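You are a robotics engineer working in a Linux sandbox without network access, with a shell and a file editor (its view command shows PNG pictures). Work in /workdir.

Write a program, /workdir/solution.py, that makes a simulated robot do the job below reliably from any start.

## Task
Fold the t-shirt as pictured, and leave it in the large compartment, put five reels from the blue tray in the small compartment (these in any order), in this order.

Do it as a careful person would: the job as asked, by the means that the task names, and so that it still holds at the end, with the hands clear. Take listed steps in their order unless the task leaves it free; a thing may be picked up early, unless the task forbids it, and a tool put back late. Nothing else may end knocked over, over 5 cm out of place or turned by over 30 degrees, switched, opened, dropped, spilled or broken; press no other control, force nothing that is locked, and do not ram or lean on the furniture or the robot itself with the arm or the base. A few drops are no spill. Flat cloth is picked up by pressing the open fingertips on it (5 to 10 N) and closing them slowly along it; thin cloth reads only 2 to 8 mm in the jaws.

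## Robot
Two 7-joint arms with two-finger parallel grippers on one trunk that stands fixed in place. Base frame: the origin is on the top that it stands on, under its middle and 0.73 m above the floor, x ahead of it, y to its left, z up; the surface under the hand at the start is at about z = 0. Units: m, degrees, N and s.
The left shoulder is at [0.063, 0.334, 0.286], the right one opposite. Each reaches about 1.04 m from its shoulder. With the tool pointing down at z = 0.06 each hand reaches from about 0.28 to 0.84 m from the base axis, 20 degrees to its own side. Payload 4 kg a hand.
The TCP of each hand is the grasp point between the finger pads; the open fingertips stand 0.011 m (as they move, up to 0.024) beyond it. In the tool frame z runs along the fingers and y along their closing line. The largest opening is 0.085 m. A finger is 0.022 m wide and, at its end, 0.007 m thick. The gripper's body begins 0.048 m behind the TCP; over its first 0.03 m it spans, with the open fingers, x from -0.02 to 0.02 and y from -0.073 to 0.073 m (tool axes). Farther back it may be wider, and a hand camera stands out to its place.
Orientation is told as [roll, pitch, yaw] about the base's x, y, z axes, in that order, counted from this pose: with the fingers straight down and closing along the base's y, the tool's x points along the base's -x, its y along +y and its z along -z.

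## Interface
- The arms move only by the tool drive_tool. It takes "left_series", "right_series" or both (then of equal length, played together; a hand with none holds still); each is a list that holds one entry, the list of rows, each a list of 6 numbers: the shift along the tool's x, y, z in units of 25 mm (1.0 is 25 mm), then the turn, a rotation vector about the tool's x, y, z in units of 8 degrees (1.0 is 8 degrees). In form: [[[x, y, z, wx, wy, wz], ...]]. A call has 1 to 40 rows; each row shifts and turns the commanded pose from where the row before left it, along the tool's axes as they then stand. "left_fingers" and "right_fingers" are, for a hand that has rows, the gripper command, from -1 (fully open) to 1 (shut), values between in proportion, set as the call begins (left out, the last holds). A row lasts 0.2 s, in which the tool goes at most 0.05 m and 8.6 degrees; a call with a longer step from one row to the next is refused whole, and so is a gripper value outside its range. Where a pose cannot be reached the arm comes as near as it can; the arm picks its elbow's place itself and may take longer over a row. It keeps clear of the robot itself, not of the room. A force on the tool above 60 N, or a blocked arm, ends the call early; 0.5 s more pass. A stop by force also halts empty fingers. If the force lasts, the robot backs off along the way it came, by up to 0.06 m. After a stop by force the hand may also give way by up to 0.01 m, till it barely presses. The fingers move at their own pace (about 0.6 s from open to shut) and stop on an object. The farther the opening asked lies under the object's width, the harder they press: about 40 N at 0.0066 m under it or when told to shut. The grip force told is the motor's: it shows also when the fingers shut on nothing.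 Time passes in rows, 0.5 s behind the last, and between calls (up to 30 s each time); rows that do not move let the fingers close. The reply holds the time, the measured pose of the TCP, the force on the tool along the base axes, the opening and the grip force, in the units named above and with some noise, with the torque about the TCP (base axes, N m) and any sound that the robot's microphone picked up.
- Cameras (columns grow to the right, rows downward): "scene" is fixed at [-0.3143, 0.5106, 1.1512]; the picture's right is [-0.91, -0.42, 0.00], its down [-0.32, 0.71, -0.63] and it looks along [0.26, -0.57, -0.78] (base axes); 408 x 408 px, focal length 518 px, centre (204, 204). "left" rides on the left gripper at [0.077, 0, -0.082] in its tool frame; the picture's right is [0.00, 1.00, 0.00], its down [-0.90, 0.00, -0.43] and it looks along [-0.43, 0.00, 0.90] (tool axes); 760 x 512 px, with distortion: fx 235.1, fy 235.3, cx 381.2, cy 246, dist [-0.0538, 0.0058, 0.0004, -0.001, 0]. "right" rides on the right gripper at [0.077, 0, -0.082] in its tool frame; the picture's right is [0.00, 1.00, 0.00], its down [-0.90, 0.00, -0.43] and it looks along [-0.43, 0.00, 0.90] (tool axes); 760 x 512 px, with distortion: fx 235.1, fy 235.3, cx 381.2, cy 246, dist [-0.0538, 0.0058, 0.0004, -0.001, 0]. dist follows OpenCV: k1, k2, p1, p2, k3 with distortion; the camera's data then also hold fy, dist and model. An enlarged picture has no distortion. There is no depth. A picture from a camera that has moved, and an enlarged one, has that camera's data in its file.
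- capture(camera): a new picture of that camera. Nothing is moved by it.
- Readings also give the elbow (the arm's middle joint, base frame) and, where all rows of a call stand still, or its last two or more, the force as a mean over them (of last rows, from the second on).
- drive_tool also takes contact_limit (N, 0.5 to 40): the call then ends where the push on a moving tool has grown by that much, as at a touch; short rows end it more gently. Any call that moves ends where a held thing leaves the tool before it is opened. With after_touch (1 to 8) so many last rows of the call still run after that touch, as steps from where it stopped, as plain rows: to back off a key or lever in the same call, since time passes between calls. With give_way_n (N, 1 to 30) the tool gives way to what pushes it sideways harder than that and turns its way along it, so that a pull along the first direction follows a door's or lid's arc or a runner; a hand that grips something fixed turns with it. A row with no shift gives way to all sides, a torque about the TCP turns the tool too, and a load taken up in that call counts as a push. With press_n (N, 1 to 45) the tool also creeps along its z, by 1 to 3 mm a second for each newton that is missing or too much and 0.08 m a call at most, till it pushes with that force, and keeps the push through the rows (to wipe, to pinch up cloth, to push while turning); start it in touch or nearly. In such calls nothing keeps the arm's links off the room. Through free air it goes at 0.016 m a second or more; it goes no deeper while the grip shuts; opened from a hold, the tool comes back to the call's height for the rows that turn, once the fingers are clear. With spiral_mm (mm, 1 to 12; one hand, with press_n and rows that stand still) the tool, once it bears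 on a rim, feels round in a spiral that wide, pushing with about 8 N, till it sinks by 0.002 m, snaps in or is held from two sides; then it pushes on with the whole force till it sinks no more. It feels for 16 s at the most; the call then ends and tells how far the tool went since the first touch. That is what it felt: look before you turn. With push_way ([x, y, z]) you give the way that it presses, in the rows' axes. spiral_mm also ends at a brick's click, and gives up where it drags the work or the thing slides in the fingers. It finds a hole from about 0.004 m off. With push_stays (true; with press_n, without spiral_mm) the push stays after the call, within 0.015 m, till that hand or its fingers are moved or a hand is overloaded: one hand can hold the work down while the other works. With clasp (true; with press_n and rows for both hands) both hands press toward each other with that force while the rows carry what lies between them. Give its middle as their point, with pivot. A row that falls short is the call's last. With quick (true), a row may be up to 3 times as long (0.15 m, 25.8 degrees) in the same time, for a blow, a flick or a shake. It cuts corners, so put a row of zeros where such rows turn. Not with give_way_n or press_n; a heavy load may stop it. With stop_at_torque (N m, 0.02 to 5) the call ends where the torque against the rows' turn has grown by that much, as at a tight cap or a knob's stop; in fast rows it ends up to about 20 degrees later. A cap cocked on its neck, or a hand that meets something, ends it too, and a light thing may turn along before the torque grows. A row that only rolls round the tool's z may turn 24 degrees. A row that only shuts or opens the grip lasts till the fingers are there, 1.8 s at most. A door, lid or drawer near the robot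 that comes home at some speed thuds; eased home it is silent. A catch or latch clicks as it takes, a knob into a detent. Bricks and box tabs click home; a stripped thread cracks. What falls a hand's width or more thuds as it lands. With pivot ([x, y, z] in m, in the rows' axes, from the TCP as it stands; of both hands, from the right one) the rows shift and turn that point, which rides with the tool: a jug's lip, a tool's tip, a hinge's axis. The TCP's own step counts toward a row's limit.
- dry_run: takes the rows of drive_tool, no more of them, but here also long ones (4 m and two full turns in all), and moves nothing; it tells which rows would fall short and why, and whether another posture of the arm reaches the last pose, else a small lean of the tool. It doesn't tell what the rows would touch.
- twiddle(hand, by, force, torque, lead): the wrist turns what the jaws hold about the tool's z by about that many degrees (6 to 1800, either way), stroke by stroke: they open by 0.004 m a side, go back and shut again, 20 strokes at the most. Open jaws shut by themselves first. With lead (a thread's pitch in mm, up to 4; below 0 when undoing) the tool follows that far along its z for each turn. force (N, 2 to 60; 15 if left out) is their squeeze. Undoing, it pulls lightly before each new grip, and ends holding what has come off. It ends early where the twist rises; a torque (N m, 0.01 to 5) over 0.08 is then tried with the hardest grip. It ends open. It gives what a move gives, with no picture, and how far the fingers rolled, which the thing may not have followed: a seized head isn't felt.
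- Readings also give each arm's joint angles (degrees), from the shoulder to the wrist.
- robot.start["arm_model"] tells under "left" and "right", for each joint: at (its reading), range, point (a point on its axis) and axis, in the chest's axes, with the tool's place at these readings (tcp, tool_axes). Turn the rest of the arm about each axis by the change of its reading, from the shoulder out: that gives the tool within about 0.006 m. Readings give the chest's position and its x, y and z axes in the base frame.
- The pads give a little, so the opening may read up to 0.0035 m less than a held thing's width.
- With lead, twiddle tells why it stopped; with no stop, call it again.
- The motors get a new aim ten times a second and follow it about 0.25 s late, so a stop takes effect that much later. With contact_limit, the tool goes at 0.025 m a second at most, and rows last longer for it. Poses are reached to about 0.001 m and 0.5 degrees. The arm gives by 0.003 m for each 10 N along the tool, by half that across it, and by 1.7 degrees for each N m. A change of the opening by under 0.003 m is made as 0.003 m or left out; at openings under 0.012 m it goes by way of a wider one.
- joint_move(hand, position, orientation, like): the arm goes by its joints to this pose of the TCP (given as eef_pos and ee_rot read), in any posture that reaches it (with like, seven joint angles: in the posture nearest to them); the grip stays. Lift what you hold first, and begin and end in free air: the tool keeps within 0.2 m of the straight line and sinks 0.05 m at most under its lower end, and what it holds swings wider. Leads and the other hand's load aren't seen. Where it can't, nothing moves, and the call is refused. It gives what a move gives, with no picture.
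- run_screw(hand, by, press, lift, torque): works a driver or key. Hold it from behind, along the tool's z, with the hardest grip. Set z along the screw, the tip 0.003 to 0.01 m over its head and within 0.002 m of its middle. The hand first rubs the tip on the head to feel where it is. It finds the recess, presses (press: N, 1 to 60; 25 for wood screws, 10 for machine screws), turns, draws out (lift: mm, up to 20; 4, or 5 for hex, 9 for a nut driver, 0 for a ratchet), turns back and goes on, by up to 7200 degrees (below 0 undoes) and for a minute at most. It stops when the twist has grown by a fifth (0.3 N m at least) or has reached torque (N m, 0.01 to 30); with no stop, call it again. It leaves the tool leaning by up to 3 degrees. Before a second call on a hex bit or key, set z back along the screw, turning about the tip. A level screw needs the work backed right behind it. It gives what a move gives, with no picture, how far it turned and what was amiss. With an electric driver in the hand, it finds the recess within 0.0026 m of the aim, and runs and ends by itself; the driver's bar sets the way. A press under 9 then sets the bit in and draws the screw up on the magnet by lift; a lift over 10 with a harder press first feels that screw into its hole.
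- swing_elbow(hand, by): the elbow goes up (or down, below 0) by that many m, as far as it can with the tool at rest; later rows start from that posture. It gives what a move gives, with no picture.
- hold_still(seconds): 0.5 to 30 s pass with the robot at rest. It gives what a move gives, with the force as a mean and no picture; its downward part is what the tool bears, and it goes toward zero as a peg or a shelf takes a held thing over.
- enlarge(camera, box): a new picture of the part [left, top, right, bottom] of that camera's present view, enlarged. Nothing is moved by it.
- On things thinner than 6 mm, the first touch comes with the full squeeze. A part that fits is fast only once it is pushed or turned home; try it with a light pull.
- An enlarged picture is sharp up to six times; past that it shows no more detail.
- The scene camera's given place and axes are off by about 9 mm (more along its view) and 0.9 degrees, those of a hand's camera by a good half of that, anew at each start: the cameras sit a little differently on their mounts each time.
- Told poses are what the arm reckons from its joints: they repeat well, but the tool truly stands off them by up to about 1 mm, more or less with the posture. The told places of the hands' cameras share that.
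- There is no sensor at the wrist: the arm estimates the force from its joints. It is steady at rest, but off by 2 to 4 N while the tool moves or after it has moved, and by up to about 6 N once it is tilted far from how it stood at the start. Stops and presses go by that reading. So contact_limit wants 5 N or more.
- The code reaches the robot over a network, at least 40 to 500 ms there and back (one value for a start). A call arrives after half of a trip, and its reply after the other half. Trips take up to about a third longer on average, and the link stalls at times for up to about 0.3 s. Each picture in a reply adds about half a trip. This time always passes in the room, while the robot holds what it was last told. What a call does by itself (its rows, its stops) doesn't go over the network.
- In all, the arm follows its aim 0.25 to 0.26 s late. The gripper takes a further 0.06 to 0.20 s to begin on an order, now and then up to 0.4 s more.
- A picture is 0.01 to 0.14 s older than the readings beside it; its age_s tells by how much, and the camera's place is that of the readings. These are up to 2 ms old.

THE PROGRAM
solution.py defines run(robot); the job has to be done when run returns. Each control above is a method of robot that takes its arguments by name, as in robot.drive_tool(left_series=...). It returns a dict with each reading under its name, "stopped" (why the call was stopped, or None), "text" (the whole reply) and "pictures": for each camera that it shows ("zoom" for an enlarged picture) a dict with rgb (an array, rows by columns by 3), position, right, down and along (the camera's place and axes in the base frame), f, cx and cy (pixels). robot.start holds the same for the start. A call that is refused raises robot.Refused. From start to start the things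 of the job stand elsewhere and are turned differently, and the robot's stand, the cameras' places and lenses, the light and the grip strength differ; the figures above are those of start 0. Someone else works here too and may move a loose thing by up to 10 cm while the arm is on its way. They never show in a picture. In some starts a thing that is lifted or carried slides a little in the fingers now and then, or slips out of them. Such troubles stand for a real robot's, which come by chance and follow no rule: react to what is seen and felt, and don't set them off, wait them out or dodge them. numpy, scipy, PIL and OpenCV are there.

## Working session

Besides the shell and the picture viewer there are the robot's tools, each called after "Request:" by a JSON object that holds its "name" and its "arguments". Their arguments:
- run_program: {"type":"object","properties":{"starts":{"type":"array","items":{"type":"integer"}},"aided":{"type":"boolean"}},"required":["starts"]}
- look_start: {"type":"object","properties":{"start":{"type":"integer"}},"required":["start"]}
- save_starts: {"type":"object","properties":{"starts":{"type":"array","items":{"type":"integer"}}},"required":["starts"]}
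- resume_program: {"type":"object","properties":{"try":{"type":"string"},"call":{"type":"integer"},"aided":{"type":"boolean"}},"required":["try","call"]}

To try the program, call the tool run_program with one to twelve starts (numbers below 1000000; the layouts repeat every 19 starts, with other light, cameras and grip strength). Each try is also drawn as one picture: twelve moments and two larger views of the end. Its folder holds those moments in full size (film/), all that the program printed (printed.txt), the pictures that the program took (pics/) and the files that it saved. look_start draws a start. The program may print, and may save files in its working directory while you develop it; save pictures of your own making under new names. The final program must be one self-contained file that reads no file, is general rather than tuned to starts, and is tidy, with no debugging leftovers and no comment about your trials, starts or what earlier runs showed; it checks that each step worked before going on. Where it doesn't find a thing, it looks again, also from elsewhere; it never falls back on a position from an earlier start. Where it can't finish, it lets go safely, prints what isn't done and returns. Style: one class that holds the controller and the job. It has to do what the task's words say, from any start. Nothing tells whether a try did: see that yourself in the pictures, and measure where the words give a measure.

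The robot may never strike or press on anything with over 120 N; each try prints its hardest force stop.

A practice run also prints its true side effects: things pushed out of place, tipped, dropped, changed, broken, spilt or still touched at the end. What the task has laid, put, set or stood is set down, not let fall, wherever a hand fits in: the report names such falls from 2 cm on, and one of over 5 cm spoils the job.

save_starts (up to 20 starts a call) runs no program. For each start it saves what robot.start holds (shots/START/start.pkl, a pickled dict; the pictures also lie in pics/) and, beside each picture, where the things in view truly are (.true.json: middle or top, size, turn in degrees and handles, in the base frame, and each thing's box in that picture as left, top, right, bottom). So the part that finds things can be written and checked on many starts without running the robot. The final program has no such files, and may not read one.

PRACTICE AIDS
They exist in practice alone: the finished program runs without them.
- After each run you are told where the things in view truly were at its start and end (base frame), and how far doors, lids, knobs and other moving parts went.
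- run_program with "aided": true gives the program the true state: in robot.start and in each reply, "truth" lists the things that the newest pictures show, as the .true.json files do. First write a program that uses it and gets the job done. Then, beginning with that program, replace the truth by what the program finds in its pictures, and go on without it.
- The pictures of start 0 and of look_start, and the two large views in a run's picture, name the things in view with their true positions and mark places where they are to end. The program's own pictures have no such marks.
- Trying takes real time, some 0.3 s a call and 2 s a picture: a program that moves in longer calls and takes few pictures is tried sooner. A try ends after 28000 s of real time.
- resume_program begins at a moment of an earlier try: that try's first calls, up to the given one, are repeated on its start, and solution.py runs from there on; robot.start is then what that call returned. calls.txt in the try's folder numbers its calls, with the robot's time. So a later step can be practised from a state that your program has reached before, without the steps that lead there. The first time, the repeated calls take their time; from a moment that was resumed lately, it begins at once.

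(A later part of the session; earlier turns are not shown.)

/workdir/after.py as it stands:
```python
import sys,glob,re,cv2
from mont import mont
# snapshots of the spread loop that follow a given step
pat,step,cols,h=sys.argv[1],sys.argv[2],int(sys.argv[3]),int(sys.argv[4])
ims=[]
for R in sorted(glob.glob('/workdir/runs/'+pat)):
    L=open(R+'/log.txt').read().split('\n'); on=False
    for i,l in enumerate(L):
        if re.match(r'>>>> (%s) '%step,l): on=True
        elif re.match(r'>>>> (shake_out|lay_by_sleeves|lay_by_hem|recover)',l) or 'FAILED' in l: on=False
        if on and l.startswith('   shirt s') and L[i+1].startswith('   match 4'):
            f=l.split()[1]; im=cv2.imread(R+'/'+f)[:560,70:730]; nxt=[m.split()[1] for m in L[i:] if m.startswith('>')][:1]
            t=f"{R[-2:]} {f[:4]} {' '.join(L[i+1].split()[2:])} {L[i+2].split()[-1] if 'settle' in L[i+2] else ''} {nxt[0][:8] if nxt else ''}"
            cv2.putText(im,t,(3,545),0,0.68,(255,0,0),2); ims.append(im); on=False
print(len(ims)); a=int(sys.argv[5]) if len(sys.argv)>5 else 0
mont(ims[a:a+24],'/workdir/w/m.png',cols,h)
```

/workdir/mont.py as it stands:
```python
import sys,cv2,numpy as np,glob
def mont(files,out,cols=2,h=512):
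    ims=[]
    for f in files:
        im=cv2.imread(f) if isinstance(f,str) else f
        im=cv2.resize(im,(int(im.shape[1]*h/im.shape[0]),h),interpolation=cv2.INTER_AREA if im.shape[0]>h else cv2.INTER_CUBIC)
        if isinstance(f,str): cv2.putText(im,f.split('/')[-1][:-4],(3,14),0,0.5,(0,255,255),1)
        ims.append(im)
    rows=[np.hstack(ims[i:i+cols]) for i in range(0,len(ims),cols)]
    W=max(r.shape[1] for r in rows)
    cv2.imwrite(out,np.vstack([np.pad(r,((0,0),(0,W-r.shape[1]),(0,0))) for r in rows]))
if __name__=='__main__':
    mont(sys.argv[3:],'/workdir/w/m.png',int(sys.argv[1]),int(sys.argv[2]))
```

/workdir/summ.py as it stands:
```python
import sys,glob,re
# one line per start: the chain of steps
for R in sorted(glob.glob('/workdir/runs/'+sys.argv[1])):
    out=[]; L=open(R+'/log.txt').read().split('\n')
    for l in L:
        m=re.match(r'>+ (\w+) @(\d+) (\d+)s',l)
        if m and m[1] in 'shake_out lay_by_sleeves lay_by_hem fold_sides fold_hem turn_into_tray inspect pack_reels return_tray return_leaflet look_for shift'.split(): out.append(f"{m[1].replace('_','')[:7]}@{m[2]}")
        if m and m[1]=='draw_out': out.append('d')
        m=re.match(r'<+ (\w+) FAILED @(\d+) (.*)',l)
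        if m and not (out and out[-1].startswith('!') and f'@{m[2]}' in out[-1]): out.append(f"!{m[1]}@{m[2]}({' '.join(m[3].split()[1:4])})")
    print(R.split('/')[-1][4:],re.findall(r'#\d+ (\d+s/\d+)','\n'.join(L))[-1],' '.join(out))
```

Request:
{"name": "run_program", "arguments": {"starts": [43,44,45,46,47,48,49,50,51,52,53,54], "aided": true}}

```text
start 43: the program ran to its end; ended at 804 s after 357 calls; force stops 0; side effects: none; picture: runs/026_start43/film.png
truly, at the start (base frame, m): large compartment top [0.212, -0.538, 0.004], turned -85.0 degrees; pink t-shirt middle [0.192, -0.151, 0.032], its own corners (two of the hem, then the upper outer ends) [[0.113, -0.155, 0.001], [0.185, -0.146, 0.001], [0.241, -0.249, 0.001], [0.137, -0.074, 0.001]], the middle of its top edge [0.276, -0.173, 0.005], 21% lying open; reel middle [0.092, 0.211, 0.015], turned 166.0 degrees; small compartment top [0.036, -0.553, 0.004], turned -85.0 degrees; reel middle [0.16, 0.2, 0.015], turned -144.0 degrees; reel middle [0.184, 0.13, 0.015], turned -119.0 degrees; reel middle [0.115, 0.14, 0.015], turned -169.0 degrees; reel middle [0.047, 0.151, 0.015], turned 141.0 degrees; folding leaflet middle [0.489, -0.298, 0.133], turned -85.0 degrees; kit tray middle [0.173, -0.541, 0.011], turned -85.0 degrees
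truly, at the end (base frame, m): large compartment top [0.212, -0.538, 0.004], turned -85.0 degrees; pink t-shirt middle [0.363, -0.09, 0.013], its own corners (two of the hem, then the upper outer ends) [[0.174, -0.183, 0.017], [0.163, -0.112, 0.017], [0.443, -0.084, 0.023], [0.439, -0.065, 0.02]], the middle of its top edge [0.541, -0.107, 0.005], 43% lying open; reel middle [0.092, 0.211, 0.015], turned 166.0 degrees; small compartment top [0.036, -0.553, 0.004], turned -85.0 degrees; reel middle [0.16, 0.2, 0.015], turned -144.0 degrees; reel middle [0.184, 0.13, 0.015], turned -119.0 degrees; reel middle [0.115, 0.14, 0.015], turned -169.0 degrees; reel middle [0.047, 0.151, 0.015], turned 141.0 degrees; folding leaflet middle [0.49, -0.299, 0.133], turned -85.0 degrees; kit tray middle [0.173, -0.541, 0.011], turned -85.0 degrees
Trying again: the sides did not fold straight
Trying again: the sides did not fold straight
Not done: folding the shirt into the large compartment (the shirt would not lie flat).
The job is not finished.
Not done: putting the leaflet back (the leaflet is not where it was seen).

start 44: the program ran to its end; ended at 686 s after 329 calls; force stops 0; side effects: none; picture: runs/026_start44/film.png
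truly, at the start (base frame, m): large compartment top [0.223, -0.587, 0.004], turned -96.0 degrees; pink t-shirt middle [0.192, -0.151, 0.032], its own corners (two of the hem, then the upper outer ends) [[0.113, -0.155, 0.001], [0.185, -0.146, 0.001], [0.241, -0.249, 0.001], [0.137, -0.074, 0.001]], the middle of its top edge [0.276, -0.173, 0.005], 21% lying open; reel middle [0.179, 0.182, 0.015], turned 145.0 degrees; small compartment top [0.048, -0.569, 0.004], turned -96.0 degrees; reel middle [0.176, 0.108, 0.015], turned 170.0 degrees; reel middle [0.239, 0.148, 0.015], turned -165.0 degrees; reel middle [0.116, 0.142, 0.015], turned 120.0 degrees; reel middle [0.236, 0.074, 0.015], turned -140.0 degrees; folding leaflet middle [0.518, -0.328, 0.133], turned -99.0 degrees; blue tray middle [0.192, 0.137, 0.005], turned -120.0 degrees
truly, at the end (base frame, m): large compartment top [0.225, -0.587, 0.004], turned -96.0 degrees; pink t-shirt middle [0.229, -0.594, 0.02], its own corners (two of the hem, then the upper outer ends) [[0.147, -0.631, 0.009], [0.153, -0.532, 0.01], [0.206, -0.615, 0.023], [0.219, -0.663, 0.021]], the middle of its top edge [0.13, -0.581, 0.006], 27% lying open; reel middle [0.056, -0.485, 0.015], turned 110.0 degrees; small compartment top [0.05, -0.57, 0.004], turned -96.0 degrees; reel middle [0.052, -0.527, 0.015], turned 104.0 degrees; reel middle [0.048, -0.571, 0.015], turned 164.0 degrees; reel middle [0.044, -0.614, 0.015], turned -172.0 degrees; reel middle [0.041, -0.651, 0.015], turned -147.0 degrees; folding leaflet middle [0.519, -0.316, 0.133], turned -91.0 degrees; kit tray middle [0.186, -0.584, 0.011], turned -96.0 degrees; blue tray middle [0.192, 0.137, 0.005], turned -120.0 degrees
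Trying again: a corner of the shirt is not where it should be

start 45: the program ran to its end; ended at 738 s after 312 calls; force stops 0; side effects: none; picture: runs/026_start45/film.png
truly, at the start (base frame, m): large compartment top [0.263, -0.609, 0.004], turned -91.0 degrees; pink t-shirt middle [0.186, -0.169, 0.032], its own corners (two of the hem, then the upper outer ends) [[0.265, -0.164, 0.001], [0.193, -0.174, 0.001], [0.137, -0.071, 0.001], [0.241, -0.246, 0.001]], the middle of its top edge [0.102, -0.147, 0.005], 20% lying open; reel middle [0.259, 0.098, 0.015], turned -135.0 degrees; reel middle [0.133, 0.156, 0.015], turned 125.0 degrees; reel middle [0.196, 0.127, 0.015], turned 175.0 degrees; reel middle [0.192, 0.202, 0.015], turned 150.0 degrees; reel middle [0.255, 0.173, 0.015], turned -160.0 degrees; folding leaflet middle [0.487, -0.19, 0.133], turned -88.0 degrees; blue tray middle [0.21, 0.157, 0.005], turned -115.0 degrees; kit tray middle [0.224, -0.608, 0.011], turned -91.0 degrees
truly, at the end (base frame, m): large compartment top [0.263, -0.609, 0.004], turned -91.0 degrees; pink t-shirt middle [0.51, -0.124, 0.01], its own corners (two of the hem, then the upper outer ends) [[0.573, -0.39, 0.014], [0.376, -0.203, 0.003], [0.551, 0.079, 0.023], [0.395, -0.162, 0.001]], the middle of its top edge [0.507, 0.051, 0.001], 45% lying open; reel middle [0.259, 0.098, 0.015], turned -135.0 degrees; small compartment top [0.087, -0.606, 0.004], turned -91.0 degrees; reel middle [0.133, 0.156, 0.015], turned 125.0 degrees; reel middle [0.196, 0.127, 0.015], turned 175.0 degrees; reel middle [0.192, 0.202, 0.015], turned 150.0 degrees; reel middle [0.255, 0.173, 0.015], turned -160.0 degrees; folding leaflet middle [0.546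, -0.541, 0.133], turned -90.0 degrees; kit tray middle [0.224, -0.608, 0.011], turned -91.0 degrees; blue tray middle [0.21, 0.157, 0.005], turned -115.0 degrees
Not done: folding the shirt into the large compartment (the shirt would not lie flat).
The job is not finished.
Not done: putting the leaflet back (the leaflet is not where it was seen).

start 46: the program ran to its end; ended at 776 s after 334 calls; force stops 0; side effects: none; picture: runs/026_start46/film.png
truly, at the start (base frame, m): large compartment top [0.233, -0.557, 0.004], turned -93.0 degrees; pink t-shirt middle [0.186, -0.169, 0.032], its own corners (two of the hem, then the upper outer ends) [[0.265, -0.164, 0.001], [0.193, -0.174, 0.001], [0.137, -0.071, 0.001], [0.241, -0.246, 0.001]], the middle of its top edge [0.102, -0.147, 0.005], 20% lying open; reel middle [0.091, 0.098, 0.015], turned 149.0 degrees; small compartment top [0.057, -0.549, 0.004], turned -93.0 degrees; reel middle [0.23, 0.095, 0.015], turned -111.0 degrees; reel middle [0.127, 0.163, 0.015], turned 174.0 degrees; reel middle [0.196, 0.162, 0.015], turned -136.0 degrees; reel middle [0.16, 0.096, 0.015], turned -161.0 degrees; folding leaflet middle [0.451, -0.158, 0.133], turned -78.0 degrees; kit tray middle [0.194, -0.556, 0.011], turned -93.0 degrees
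truly, at the end (base frame, m): large compartment top [0.233, -0.557, 0.004], turned -93.0 degrees; pink t-shirt middle [0.447, 0.105, 0.014], its own corners (two of the hem, then the upper outer ends) [[0.478, -0.004, 0.033], [0.445, -0.037, 0.011], [0.281, 0.037, 0.004], [0.511, 0.257, 0.005]], the middle of its top edge [0.384, 0.237, 0.003], 41% lying open; reel middle [0.091, 0.098, 0.015], turned 149.0 degrees; small compartment top [0.057, -0.549, 0.004], turned -93.0 degrees; reel middle [0.23, 0.095, 0.015], turned -111.0 degrees; reel middle [0.127, 0.163, 0.015], turned 174.0 degrees; reel middle [0.196, 0.162, 0.015], turned -136.0 degrees; reel middle [0.16, 0.096, 0.015], turned -161.0 degrees; kit tray middle [0.194, -0.556, 0.011], turned -93.0 degrees; folding leaflet middle [0.452, -0.171, 0.133], turned -86.0 degrees; blue tray middle [0.161, 0.129, 0.005], turned -91.0 degrees
Not done: folding the shirt into the large compartment (the shirt would not lie flat).
The job is not finished.
Not done: putting the leaflet back (the leaflet is not where it was seen).

start 47: the program ran to its end; ended at 847 s after 403 calls; force stops 0; side effects: none; picture: runs/026_start47/film.png
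truly, at the start (base frame, m): large compartment top [0.22, -0.566, 0.004], turned -77.0 degrees; pink t-shirt middle [0.186, -0.169, 0.032], its own corners (two of the hem, then the upper outer ends) [[0.265, -0.164, 0.001], [0.193, -0.174, 0.001], [0.137, -0.071, 0.001], [0.241, -0.246, 0.001]], the middle of its top edge [0.102, -0.147, 0.005], 20% lying open; reel middle [0.2, 0.21, 0.015], turned 167.0 degrees; small compartment top [0.048, -0.605, 0.004], turned -77.0 degrees; reel middle [0.293, 0.13, 0.015], turned -118.0 degrees; reel middle [0.225, 0.14, 0.015], turned -168.0 degrees; reel middle [0.156, 0.15, 0.015], turned 142.0 degrees; reel middle [0.268, 0.2, 0.015], turned -143.0 degrees; folding leaflet middle [0.521, -0.196, 0.133], turned -97.0 degrees; blue tray middle [0.229, 0.173, 0.005], turned -98.0 degrees
truly, at the end (base frame, m): large compartment top [0.221, -0.566, 0.004], turned -78.0 degrees; pink t-shirt middle [0.231, -0.562, 0.021], its own corners (two of the hem, then the upper outer ends) [[0.157, -0.615, 0.007], [0.131, -0.551, 0.009], [0.219, -0.604, 0.024], [0.19, -0.513, 0.025]], the middle of its top edge [0.118, -0.588, 0.006], 25% lying open; reel middle [0.03, -0.521, 0.015], turned 158.0 degrees; small compartment top [0.049, -0.602, 0.004], turned -78.0 degrees; reel middle [0.04, -0.561, 0.015], turned 124.0 degrees; reel middle [0.049, -0.602, 0.015], turned -133.0 degrees; reel middle [0.057, -0.643, 0.015], turned -156.0 degrees; reel middle [0.066, -0.683, 0.015], turned -107.0 degrees; blue tray middle [0.229, 0.173, 0.005], turned -98.0 degrees; kit tray middle [0.183, -0.574, 0.011], turned -78.0 degrees; folding leaflet middle [0.522, -0.189, 0.133], turned -91.0 degrees
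Trying again: the first side did not fold straight
Trying again: the left hand has no hold of the cloth

start 48: the program ran to its end; ended at 760 s after 350 calls; force stops 0; side effects: none; picture: runs/026_start48/film.png
truly, at the start (base frame, m): large compartment top [0.197, -0.597, 0.004], turned -92.0 degrees; pink t-shirt middle [0.186, -0.169, 0.032], its own corners (two of the hem, then the upper outer ends) [[0.265, -0.164, 0.001], [0.193, -0.174, 0.001], [0.137, -0.071, 0.001], [0.241, -0.246, 0.001]], the middle of its top edge [0.102, -0.147, 0.005], 20% lying open; reel middle [0.287, 0.09, 0.015], turned -140.0 degrees; small compartment top [0.021, -0.592, 0.004], turned -92.0 degrees; reel middle [0.166, 0.159, 0.015], turned 120.0 degrees; reel middle [0.289, 0.164, 0.015], turned -165.0 degrees; reel middle [0.227, 0.124, 0.015], turned 170.0 degrees; reel middle [0.229, 0.199, 0.015], turned 145.0 degrees; folding leaflet middle [0.506, -0.204, 0.133], turned -85.0 degrees; blue tray middle [0.243, 0.153, 0.005], turned -120.0 degrees; kit tray middle [0.158, -0.596, 0.011], turned -92.0 degrees
truly, at the end (base frame, m): large compartment top [0.195, -0.596, 0.004], turned -92.0 degrees; pink t-shirt middle [0.353, -0.031, 0.013], its own corners (two of the hem, then the upper outer ends) [[0.21, -0.196, 0.011], [0.189, -0.163, 0.019], [0.426, 0.006, 0.047], [0.397, 0.034, 0.027]], the middle of its top edge [0.511, 0.06, 0.002], 43% lying open; reel middle [0.287, 0.09, 0.015], turned -140.0 degrees; small compartment top [0.019, -0.59, 0.004], turned -92.0 degrees; reel middle [0.166, 0.159, 0.015], turned 120.0 degrees; reel middle [0.289, 0.164, 0.015], turned -165.0 degrees; reel middle [0.227, 0.124, 0.015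], turned 170.0 degrees; reel middle [0.229, 0.199, 0.015], turned 145.0 degrees; blue tray middle [0.243, 0.153, 0.005], turned -120.0 degrees; folding leaflet middle [0.505, -0.209, 0.133], turned -86.0 degrees; kit tray middle [0.156, -0.595, 0.011], turned -92.0 degrees
Trying again: the shirt in the tray is not neat: something sticks out
Trying again: the sides did not fold straight
Not done: folding the shirt into the large compartment (the shirt would not lie flat).
The job is not finished.
Not done: putting the leaflet back (the leaflet is not where it was seen).

start 49: the program ran to its end; ended at 767 s after 319 calls; force stops 0; side effects: none; picture: runs/026_start49/film.png
truly, at the start (base frame, m): large compartment top [0.249, -0.59, 0.004], turned -80.0 degrees; pink t-shirt middle [0.186, -0.169, 0.032], its own corners (two of the hem, then the upper outer ends) [[0.265, -0.165, 0.001], [0.193, -0.174, 0.001], [0.137, -0.071, 0.001], [0.241, -0.246, 0.001]], the middle of its top edge [0.102, -0.147, 0.005], 20% lying open; reel middle [0.188, 0.127, 0.015], turned -117.0 degrees; small compartment top [0.075, -0.619, 0.004], turned -80.0 degrees; reel middle [0.051, 0.144, 0.015], turned 143.0 degrees; reel middle [0.094, 0.205, 0.015], turned 168.0 degrees; reel middle [0.12, 0.135, 0.015], turned -167.0 degrees; reel middle [0.163, 0.196, 0.015], turned -142.0 degrees; folding leaflet middle [0.488, -0.153, 0.133], turned -83.0 degrees; kit tray middle [0.211, -0.596, 0.011], turned -80.0 degrees
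truly, at the end (base frame, m): large compartment top [0.249, -0.59, 0.004], turned -80.0 degrees; pink t-shirt middle [0.337, -0.003, 0.014], its own corners (two of the hem, then the upper outer ends) [[0.24, -0.194, 0.016], [0.19, -0.152, 0.027], [0.395, 0.085, 0.046], [0.389, 0.084, 0.019]], the middle of its top edge [0.481, 0.105, 0.003], 41% lying open; reel middle [0.188, 0.127, 0.015], turned -117.0 degrees; small compartment top [0.075, -0.619, 0.004], turned -80.0 degrees; reel middle [0.051, 0.144, 0.015], turned 143.0 degrees; reel middle [0.094, 0.205, 0.015], turned 168.0 degrees; reel middle [0.12, 0.135, 0.015], turned -167.0 degrees; reel middle [0.163, 0.196, 0.015], turned -142.0 degrees; kit tray middle [0.211, -0.596, 0.011], turned -80.0 degrees; folding leaflet middle [0.487, -0.159, 0.133], turned -86.0 degrees
Trying again: the first side did not fold straight
Trying again: the sides did not fold straight
Trying again: the sides did not fold straight
Not done: folding the shirt into the large compartment (the shirt would not lie flat).
The job is not finished.
Not done: putting the leaflet back (the leaflet is not where it was seen).

start 50: the program ran to its end; ended at 756 s after 330 calls; force stops 0; side effects: none; picture: runs/026_start50/film.png
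truly, at the start (base frame, m): pink t-shirt middle [0.186, -0.169, 0.032], its own corners (two of the hem, then the upper outer ends) [[0.265, -0.164, 0.001], [0.193, -0.174, 0.001], [0.137, -0.071, 0.001], [0.241, -0.246, 0.001]], the middle of its top edge [0.102, -0.147, 0.005], 20% lying open; reel middle [0.283, 0.111, 0.015], turned -122.0 degrees; small compartment top [0.05, -0.585, 0.004], turned -97.0 degrees; reel middle [0.195, 0.197, 0.015], turned 163.0 degrees; reel middle [0.263, 0.183, 0.015], turned -147.0 degrees; reel middle [0.215, 0.126, 0.015], turned -172.0 degrees; reel middle [0.147, 0.14, 0.015], turned 138.0 degrees; folding leaflet middle [0.502, -0.223, 0.133], turned -85.0 degrees
truly, at the end (base frame, m): large compartment top [0.224, -0.607, 0.004], turned -97.0 degrees; pink t-shirt middle [0.444, 0.056, 0.012], its own corners (two of the hem, then the upper outer ends) [[0.52, -0.093, 0.005], [0.343, -0.067, 0.002], [0.384, 0.256, 0.006], [0.31, 0.035, 0.005]], the middle of its top edge [0.513, 0.197, 0.008], 43% lying open; reel middle [0.283, 0.111, 0.015], turned -122.0 degrees; small compartment top [0.05, -0.585, 0.004], turned -97.0 degrees; reel middle [0.195, 0.197, 0.015], turned 163.0 degrees; reel middle [0.263, 0.183, 0.015], turned -147.0 degrees; reel middle [0.215, 0.126, 0.015], turned -172.0 degrees; reel middle [0.147, 0.14, 0.015], turned 138.0 degrees; blue tray middle [0.222, 0.158, 0.005], turned -102.0 degrees; folding leaflet middle [0.502, -0.226, 0.133], turned -85.0 degrees; kit tray middle [0.186, -0.602, 0.011], turned -97.0 degrees
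Not done: folding the shirt into the large compartment (the shirt would not lie flat).
The job is not finished.
Not done: putting the leaflet back (the leaflet is not where it was seen).

start 51: the program ran to its end; ended at 762 s after 321 calls; force stops 0; side effects: none; picture: runs/026_start51/film.png
truly, at the start (base frame, m): large compartment top [0.255, -0.601, 0.004], turned -100.0 degrees; pink t-shirt middle [0.186, -0.169, 0.032], its own corners (two of the hem, then the upper outer ends) [[0.265, -0.164, 0.001], [0.193, -0.174, 0.001], [0.137, -0.071, 0.001], [0.241, -0.246, 0.001]], the middle of its top edge [0.102, -0.147, 0.005], 20% lying open; reel middle [0.184, 0.201, 0.015], turned -141.0 degrees; small compartment top [0.081, -0.571, 0.004], turned -100.0 degrees; reel middle [0.211, 0.132, 0.015], turned -116.0 degrees; reel middle [0.073, 0.146, 0.015], turned 144.0 degrees; reel middle [0.142, 0.139, 0.015], turned -166.0 degrees; reel middle [0.115, 0.208, 0.015], turned 169.0 degrees; folding leaflet middle [0.507, -0.192, 0.133], turned -98.0 degrees; kit tray middle [0.216, -0.594, 0.011], turned -100.0 degrees
truly, at the end (base frame, m): large compartment top [0.255, -0.601, 0.004], turned -100.0 degrees; pink t-shirt middle [0.387, 0.004, 0.013], its own corners (two of the hem, then the upper outer ends) [[0.362, -0.237, 0.004], [0.165, -0.01, 0.013], [0.458, 0.129, 0.009], [0.452, 0.024, 0.004]], the middle of its top edge [0.545, 0.042, 0.012], 54% lying open; reel middle [0.184, 0.201, 0.015], turned -141.0 degrees; small compartment top [0.081, -0.571, 0.004], turned -100.0 degrees; reel middle [0.211, 0.132, 0.015], turned -116.0 degrees; reel middle [0.073, 0.146, 0.015], turned 144.0 degrees;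 reel middle [0.142, 0.139, 0.015], turned -166.0 degrees; reel middle [0.115, 0.208, 0.015], turned 169.0 degrees; kit tray middle [0.216, -0.594, 0.011], turned -100.0 degrees; folding leaflet middle [0.509, -0.182, 0.133], turned -91.0 degrees; blue tray middle [0.146, 0.172, 0.005], turned -96.0 degrees
Not done: folding the shirt into the large compartment (the shirt would not lie flat).
The job is not finished.
Not done: putting the leaflet back (the leaflet is not where it was seen).

start 52: the program ran to its end; ended at 784 s after 320 calls; force stops 0; side effects: none; picture: runs/026_start52/film.png
truly, at the start (base frame, m): large compartment top [0.227, -0.608, 0.004], turned -94.0 degrees; pink t-shirt middle [0.192, -0.151, 0.032], its own corners (two of the hem, then the upper outer ends) [[0.113, -0.155, 0.001], [0.185, -0.146, 0.001], [0.241, -0.249, 0.001], [0.137, -0.074, 0.001]], the middle of its top edge [0.276, -0.173, 0.005], 21% lying open; reel middle [0.205, 0.114, 0.015], turned -108.0 degrees; small compartment top [0.051, -0.597, 0.004], turned -94.0 degrees; reel middle [0.099, 0.177, 0.015], turned 177.0 degrees; reel middle [0.168, 0.179, 0.015], turned -133.0 degrees; reel middle [0.136, 0.112, 0.015], turned -158.0 degrees; reel middle [0.066, 0.109, 0.015], turned 152.0 degrees; folding leaflet middle [0.469, -0.243, 0.133], turned -89.0 degrees; kit tray middle [0.188, -0.606, 0.011], turned -94.0 degrees
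truly, at the end (base frame, m): large compartment top [0.227, -0.608, 0.004], turned -94.0 degrees; pink t-shirt middle [0.445, 0.016, 0.015], its own corners (two of the hem, then the upper outer ends) [[0.333, -0.093, 0.002], [0.478, -0.101, 0.004], [0.324, -0.008, 0.006], [0.456, 0.163, 0.001]], the middle of its top edge [0.523, 0.133, 0.002], 38% lying open; reel middle [0.205, 0.114, 0.015], turned -108.0 degrees; small compartment top [0.051, -0.597, 0.004], turned -94.0 degrees; reel middle [0.099, 0.177, 0.015], turned 177.0 degrees; reel middle [0.168, 0.179, 0.015], turned -133.0 degrees; reel middle [0.136, 0.112, 0.015], turned -158.0 degrees; reel middle [0.066, 0.109, 0.015], turned 152.0 degrees; folding leaflet middle [0.47, -0.241, 0.133], turned -88.0 degrees; kit tray middle [0.188, -0.606, 0.011], turned -94.0 degrees
Not done: folding the shirt into the large compartment (the shirt would not lie flat).
The job is not finished.
Not done: putting the leaflet back (the leaflet is not where it was seen).

start 53: the program ran to its end; ended at 755 s after 329 calls; force stops 1, the hardest at 60 N; side effects: none; picture: runs/026_start53/film.png
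truly, at the start (base frame, m): large compartment top [0.186, -0.601, 0.004], turned -89.0 degrees; pink t-shirt middle [0.186, -0.169, 0.032], its own corners (two of the hem, then the upper outer ends) [[0.265, -0.164, 0.001], [0.193, -0.174, 0.001], [0.137, -0.071, 0.001], [0.241, -0.246, 0.001]], the middle of its top edge [0.102, -0.147, 0.005], 20% lying open; reel middle [0.12, 0.141, 0.015], turned 151.0 degrees; reel middle [0.259, 0.144, 0.015], turned -109.0 degrees; reel middle [0.223, 0.209, 0.015], turned -134.0 degrees; reel middle [0.154, 0.208, 0.015], turned 176.0 degrees; reel middle [0.19, 0.143, 0.015], turned -159.0 degrees; folding leaflet middle [0.509, -0.278, 0.133], turned -85.0 degrees; kit tray middle [0.147, -0.601, 0.011], turned -89.0 degrees
truly, at the end (base frame, m): large compartment top [0.186, -0.601, 0.004], turned -89.0 degrees; pink t-shirt middle [0.363, -0.07, 0.01], its own corners (two of the hem, then the upper outer ends) [[0.134, -0.004, 0.002], [0.257, -0.283, 0.002], [0.432, -0.078, 0.015], [0.459, 0.038, 0.001]], the middle of its top edge [0.539, -0.075, 0.013], 61% lying open; reel middle [0.12, 0.141, 0.015], turned 151.0 degrees; small compartment top [0.01, -0.603, 0.004], turned -89.0 degrees; reel middle [0.259, 0.144, 0.015], turned -109.0 degrees; reel middle [0.223, 0.209, 0.015], turned -134.0 degrees; reel middle [0.154, 0.208, 0.015], turned 176.0 degrees; reel middle [0.19, 0.143, 0.015], turned -159.0 degrees; folding leaflet middle [0.511, -0.278, 0.133], turned -85.0 degrees; blue tray middle [0.189, 0.176, 0.005], turned -89.0 degrees; kit tray middle [0.147, -0.601, 0.011], turned -89.0 degrees
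Trying again: the sides did not fold straight
Trying again: joint_move was refused: it found no way there; nothing moved
Not done: folding the shirt into the large compartment (the shirt would not lie flat).
The job is not finished.
Not done: putting the leaflet back (the leaflet is not where it was seen).

start 54: the program ran to its end; ended at 515 s after 271 calls; force stops 0; side effects: none; picture: runs/026_start54/film.png
truly, at the start (base frame, m): large compartment top [0.199, -0.579, 0.004], turned -86.0 degrees; pink t-shirt middle [0.192, -0.151, 0.032], its own corners (two of the hem, then the upper outer ends) [[0.113, -0.155, 0.001], [0.185, -0.146, 0.001], [0.241, -0.249, 0.001], [0.137, -0.074, 0.001]], the middle of its top edge [0.276, -0.173, 0.005], 21% lying open; reel middle [0.072, 0.128, 0.015], turned 148.0 degrees; small compartment top [0.024, -0.592, 0.004], turned -86.0 degrees; reel middle [0.109, 0.193, 0.015], turned 173.0 degrees; reel middle [0.141, 0.126, 0.015], turned -162.0 degrees; reel middle [0.178, 0.191, 0.015], turned -137.0 degrees; reel middle [0.21, 0.124, 0.015], turned -112.0 degrees; folding leaflet middle [0.506, -0.32, 0.133], turned -102.0 degrees; kit tray middle [0.161, -0.582, 0.011], turned -86.0 degrees; blue tray middle [0.142, 0.159, 0.005], turned -92.0 degrees
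truly, at the end (base frame, m): large compartment top [0.199, -0.579, 0.004], turned -86.0 degrees; pink t-shirt middle [0.215, -0.578, 0.019], its own corners (two of the hem, then the upper outer ends) [[0.112, -0.622, 0.008], [0.106, -0.54, 0.009], [0.211, -0.625, 0.013], [0.194, -0.533, 0.026]], the middle of its top edge [0.107, -0.59, 0.007], 24% lying open; reel middle [0.018, -0.507, 0.015], turned 171.0 degrees; small compartment top [0.024, -0.59, 0.004], turned -86.0 degrees; reel middle [0.02, -0.549, 0.015], turned -152.0 degrees; reel middle [0.024, -0.59, 0.015], turned -98.0 degrees; reel middle [0.026, -0.631, 0.015], turned -161.0 degrees; reel middle [0.027, -0.671, 0.015], turned -108.0 degrees; folding leaflet middle [0.512, -0.301, 0.133], turned -91.0 degrees; kit tray middle [0.161, -0.581, 0.011], turned -86.0 degrees; blue tray middle [0.142, 0.159, 0.005], turned -92.0 degrees
```

```bash
cd /workdir && python summ.py '026*'; python after.py '026*' shake_out 6 300
```

```text
start43 804s/5112 shakeou@47 d d shakeou@75 d shakeou@92 d laybysl@106 laybyhe@116 foldsid@127 !fold_sides@163(sides did not) shakeou@170 d d shakeou@198 d shakeou@216 d shakeou@234 d laybyhe@248 foldsid@260 !fold_sides@296(sides did not) !spread@297(shirt would not) returnl@298 lookfor@321 lookfor@331 lookfor@340 lookfor@349 !slide_leaflet@356(leaflet is not)
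start44 686s/3498 shakeou@48 d d laybyhe@73 foldsid@84 !fold_side@93(corner of the) shakeou@102 d shakeou@120 d laybyhe@135 foldsid@146 foldhem@178 turnint@191 inspect@225 packree@229 returnt@294 returnl@305
start45 738s/5610 shakeou@48 d shakeou@66 d d shakeou@94 d d shakeou@122 d d shakeou@150 d shakeou@168 d shakeou@185 d d d laybyhe@221 shakeou@236 d d shakeou@263 d !spread@273(shirt would not) returnl@276 lookfor@289 lookfor@295 lookfor@301 lookfor@307 !slide_leaflet@311(leaflet is not)
start46 776s/5778 shakeou@48 d shakeou@66 d d shakeou@94 d shakeou@111 d shakeou@129 d d shakeou@157 d shakeou@175 d d shakeou@203 d shakeou@220 d shakeou@238 d shakeou@256 d shakeou@273 d !spread@283(shirt would not) returnl@286 lookfor@310 lookfor@317 lookfor@323 lookfor@329 !slide_leaflet@333(leaflet is not)
start47 847s/4728 shakeou@48 d laybysl@63 laybyhe@73 foldsid@84 !fold_sides@102(first side did) shakeou@109 d laybysl@124 laybyhe@134 foldsid@145 !fold_side@168(left hand has) shakeou@178 d laybysl@193 laybyhe@203 foldsid@214 foldhem@250 turnint@264 inspect@298 packree@302 returnt@367 returnl@378
start48 760s/4906 shakeou@48 d laybysl@63 laybyhe@73 foldsid@84 foldhem@120 turnint@135 inspect@169 d shakeou@202 d d shakeou@228 d laybysl@241 laybyhe@251 foldsid@262 !fold_sides@298(sides did not) !spread@299(shirt would not) returnt@300 returnl@303 lookfor@326 lookfor@333 lookfor@339 lookfor@345 !slide_leaflet@349(leaflet is not)
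start49 766s/4723 shakeou@48 d laybysl@63 laybyhe@73 foldsid@84 !fold_sides@102(first side did) shakeou@109 d laybysl@124 laybyhe@134 foldsid@145 !fold_sides@181(sides did not) shakeou@188 d d laybysl@213 laybyhe@223 foldsid@234 !fold_sides@270(sides did not) !spread@271(shirt would not) returnl@272 lookfor@295 lookfor@302 lookfor@308 lookfor@314 !slide_leaflet@318(leaflet is not)
start50 756s/6049 shakeou@48 d shakeou@66 d d d shakeou@105 d laybysl@119 shakeou@132 d shakeou@150 d shakeou@167 d shakeou@184 d shakeou@201 d shakeou@218 d shakeou@235 d shakeou@252 d shakeou@269 d !spread@279(shirt would not) returnl@282 lookfor@306 lookfor@313 lookfor@319 lookfor@325 !slide_leaflet@329(leaflet is not)
start51 762s/5374 shakeou@48 d shakeou@66 d shakeou@83 d shakeou@100 d d shakeou@128 d shakeou@145 d d d d shakeou@195 d d d shakeou@234 d laybysl@253 laybyhe@263 !spread@271(shirt would not) returnl@274 lookfor@297 lookfor@304 lookfor@310 lookfor@316 !slide_leaflet@320(leaflet is not)
start52 783s/5705 shakeou@48 d d shakeou@76 d laybysl@91 laybyhe@101 shakeou@116 d d shakeou@143 d d laybysl@168 laybyhe@178 shakeou@193 d d shakeou@220 d shakeou@237 d d d !spread@269(shirt would not) returnl@272 lookfor@296 lookfor@303 lookfor@309 lookfor@315 !slide_leaflet@319(leaflet is not)
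start53 755s/5806 shakeou@48 d laybysl@63 laybyhe@73 foldsid@84 !fold_sides@120(sides did not) shakeou@127 d !set_upright@134(was refused: it) shakeou@142 d d shakeou@169 d shakeou@187 d d shakeou@215 d shakeou@233 d d laybyhe@258 !spread@266(shirt would not) returnl@269 lookfor@292 lookfor@302 lookfor@311 lookfor@320 !slide_leaflet@327(leaflet is not)
start54 515s/2346 shakeou@47 d d laybyhe@72 foldsid@83 foldhem@119 turnint@133 inspect@167 packree@171 returnt@236 returnl@247
70
```

```bash
cd /workdir && cat first.py; python first.py '026*' 4 330 1
```

```text
import sys,glob,re,cv2,numpy as np
from mont import mont
pat,cols,h=sys.argv[1],int(sys.argv[2]),int(sys.argv[3]); want=sys.argv[4]
ims=[]
for R in sorted(glob.glob('/workdir/runs/'+pat)):
    L=open(R+'/log.txt').read().split('\n'); row=[]; n=0; var=None
    for i,l in enumerate(L):
        if l.startswith('   shirt s'):
            if var is None: var='1' if int(re.search(r'mid\[(\d+),(-?\d+)',l)[2])<-160 else '2'; mid=l.split()[2]
            row.append([l.split()[1],[]])
        if re.match(r'>+ pinch ',l) and row: row[-1][1]+=[(h_[0],float(x),float(y)) for h_,x,y in re.findall(r'(left|right):\(\[([-\d.]+),([-\d.]+)',l)]
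        if re.match(r'>+ (lay_by_hem|fold_sides) ',l): break
    if var is None or var not in want: continue
    for f,ps in row[:cols]:
        im=cv2.imread(R+'/'+f)
        for h_,x,y in ps: cv2.circle(im,(int((0.42-y)*1000)-170,int((0.65-x)*1000)),9,(0,255,0) if h_=='l' else (0,0,255),3)
        im=im[:600,:760]; cv2.putText(im,f"{R[-10:]} {f[:4]}",(3,585),0,1.1,(255,0,0),2); ims.append(im)
    ims+=[np.zeros((600,760,3),np.uint8)]*(cols-len(row[:cols]))
mont(ims,'/workdir/w/m.png',cols,h)
```

View /workdir/w/m.png

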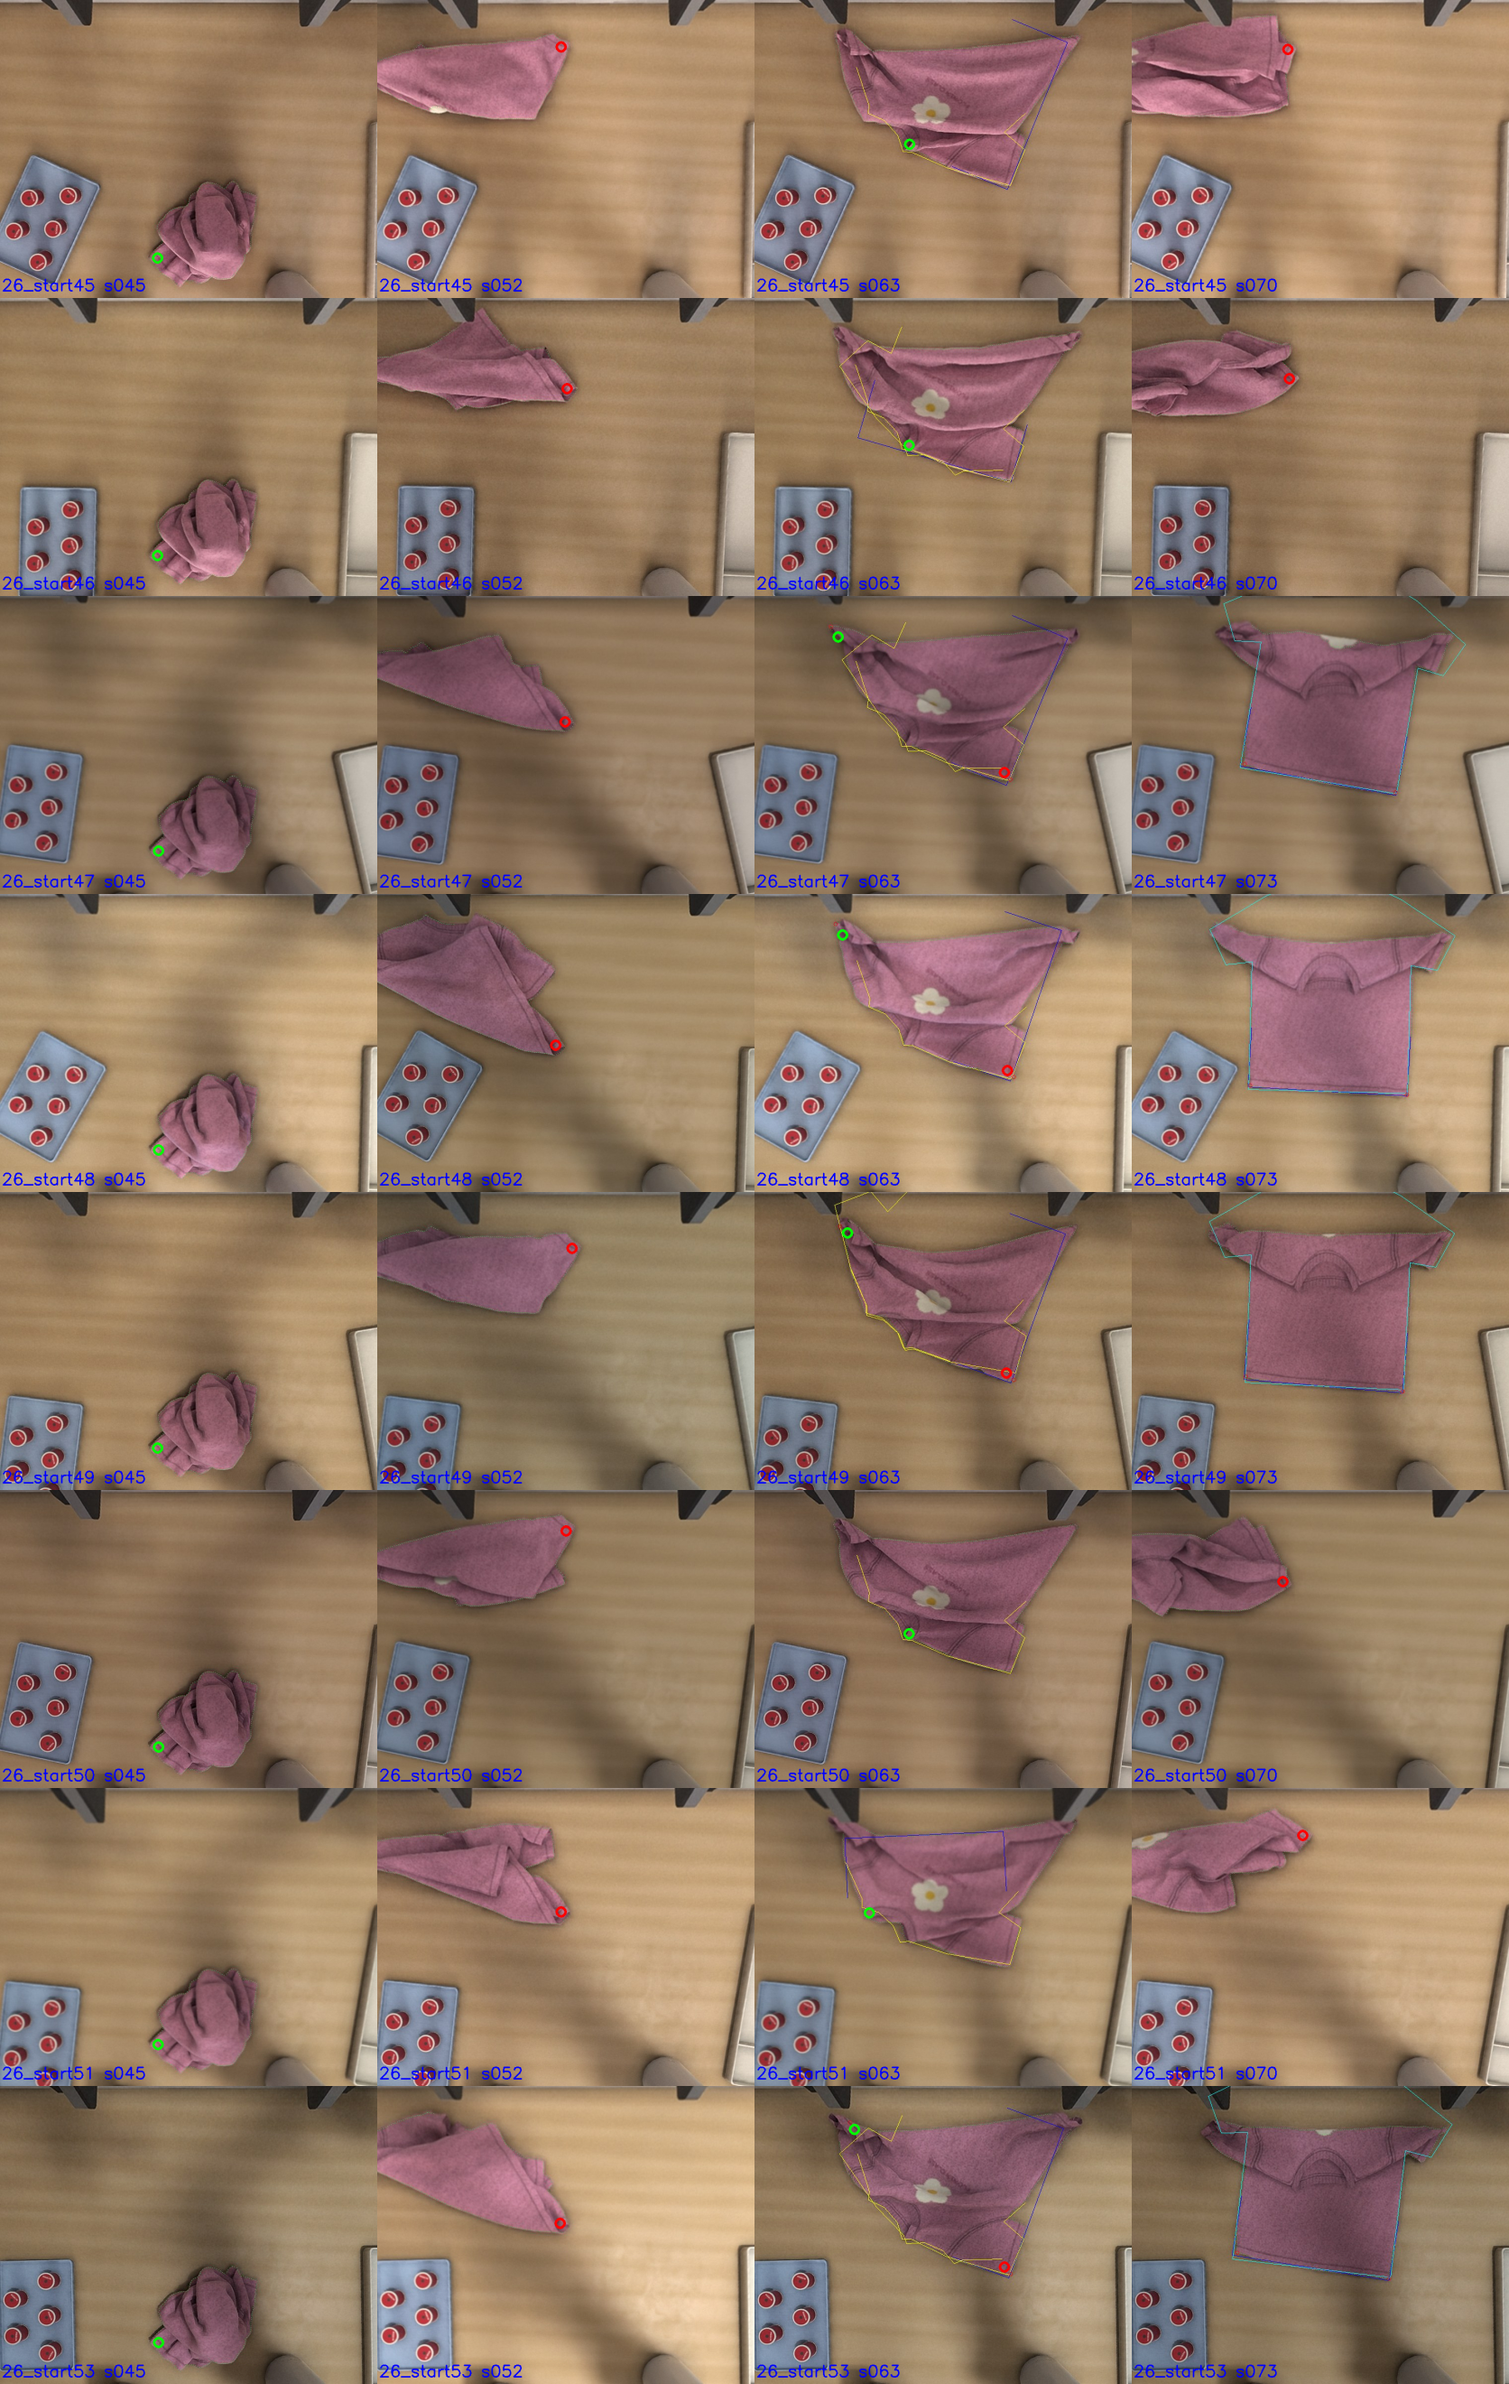

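```bash
cd /workdir && python first.py '026*' 6 260 2; grep -A4 'shirt s063' runs/026*/log.txt | grep match | cut -c1-120
```

```text
runs/026_start45/log.txt-   match 4 [0.417,-0.319,67.670] 0.65
runs/026_start45/log.txt-   match 12 [0.675,-0.336,132.092] 0.67
runs/026_start45/log.txt-   match 12 [0.709,-0.288,139.837] 0.60
runs/026_start46/log.txt-   match 4 [0.325,-0.112,-16.304] 0.61
runs/026_start46/log.txt-   match 12 [0.678,-0.333,132.451] 0.75
runs/026_start46/log.txt-   match 12 [0.717,-0.270,157.828] 0.66
runs/026_start47/log.txt-   match 4 [0.417,-0.319,67.485] 0.64
runs/026_start47/log.txt-   match 12 [0.676,-0.336,131.712] 0.83
runs/026_start47/log.txt-   match 12 [0.716,-0.281,156.315] 0.63
runs/026_start48/log.txt-   match 4 [0.425,-0.316,71.183] 0.65
runs/026_start48/log.txt-   match 12 [0.676,-0.337,132.220] 0.77
runs/026_start48/log.txt-   match 12 [0.703,-0.299,136.801] 0.58
runs/026_start49/log.txt-   match 4 [0.416,-0.321,69.812] 0.64
runs/026_start49/log.txt-   match 12 [0.689,-0.308,137.639] 0.78
runs/026_start49/log.txt-   match 12 [0.688,-0.310,136.728] 0.64
runs/026_start50/log.txt-   match 4 [0.548,-0.084,-180.187] 0.60
runs/026_start50/log.txt-   match 12 [0.678,-0.337,132.024] 0.71
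runs/026_start50/log.txt-   match 12 [0.714,-0.286,139.847] 0.57
runs/026_start51/log.txt-   match 4 [0.556,-0.091,-177.454] 0.62
runs/026_start51/log.txt-   match 12 [0.698,-0.297,137.782] 0.67
runs/026_start51/log.txt-   match 12 [0.713,-0.281,142.693] 0.52
runs/026_start53/log.txt-   match 4 [0.415,-0.317,69.958] 0.62
runs/026_start53/log.txt-   match 12 [0.667,-0.341,130.964] 0.78
runs/026_start53/log.txt-   match 12 [0.715,-0.272,157.400] 0.62
```

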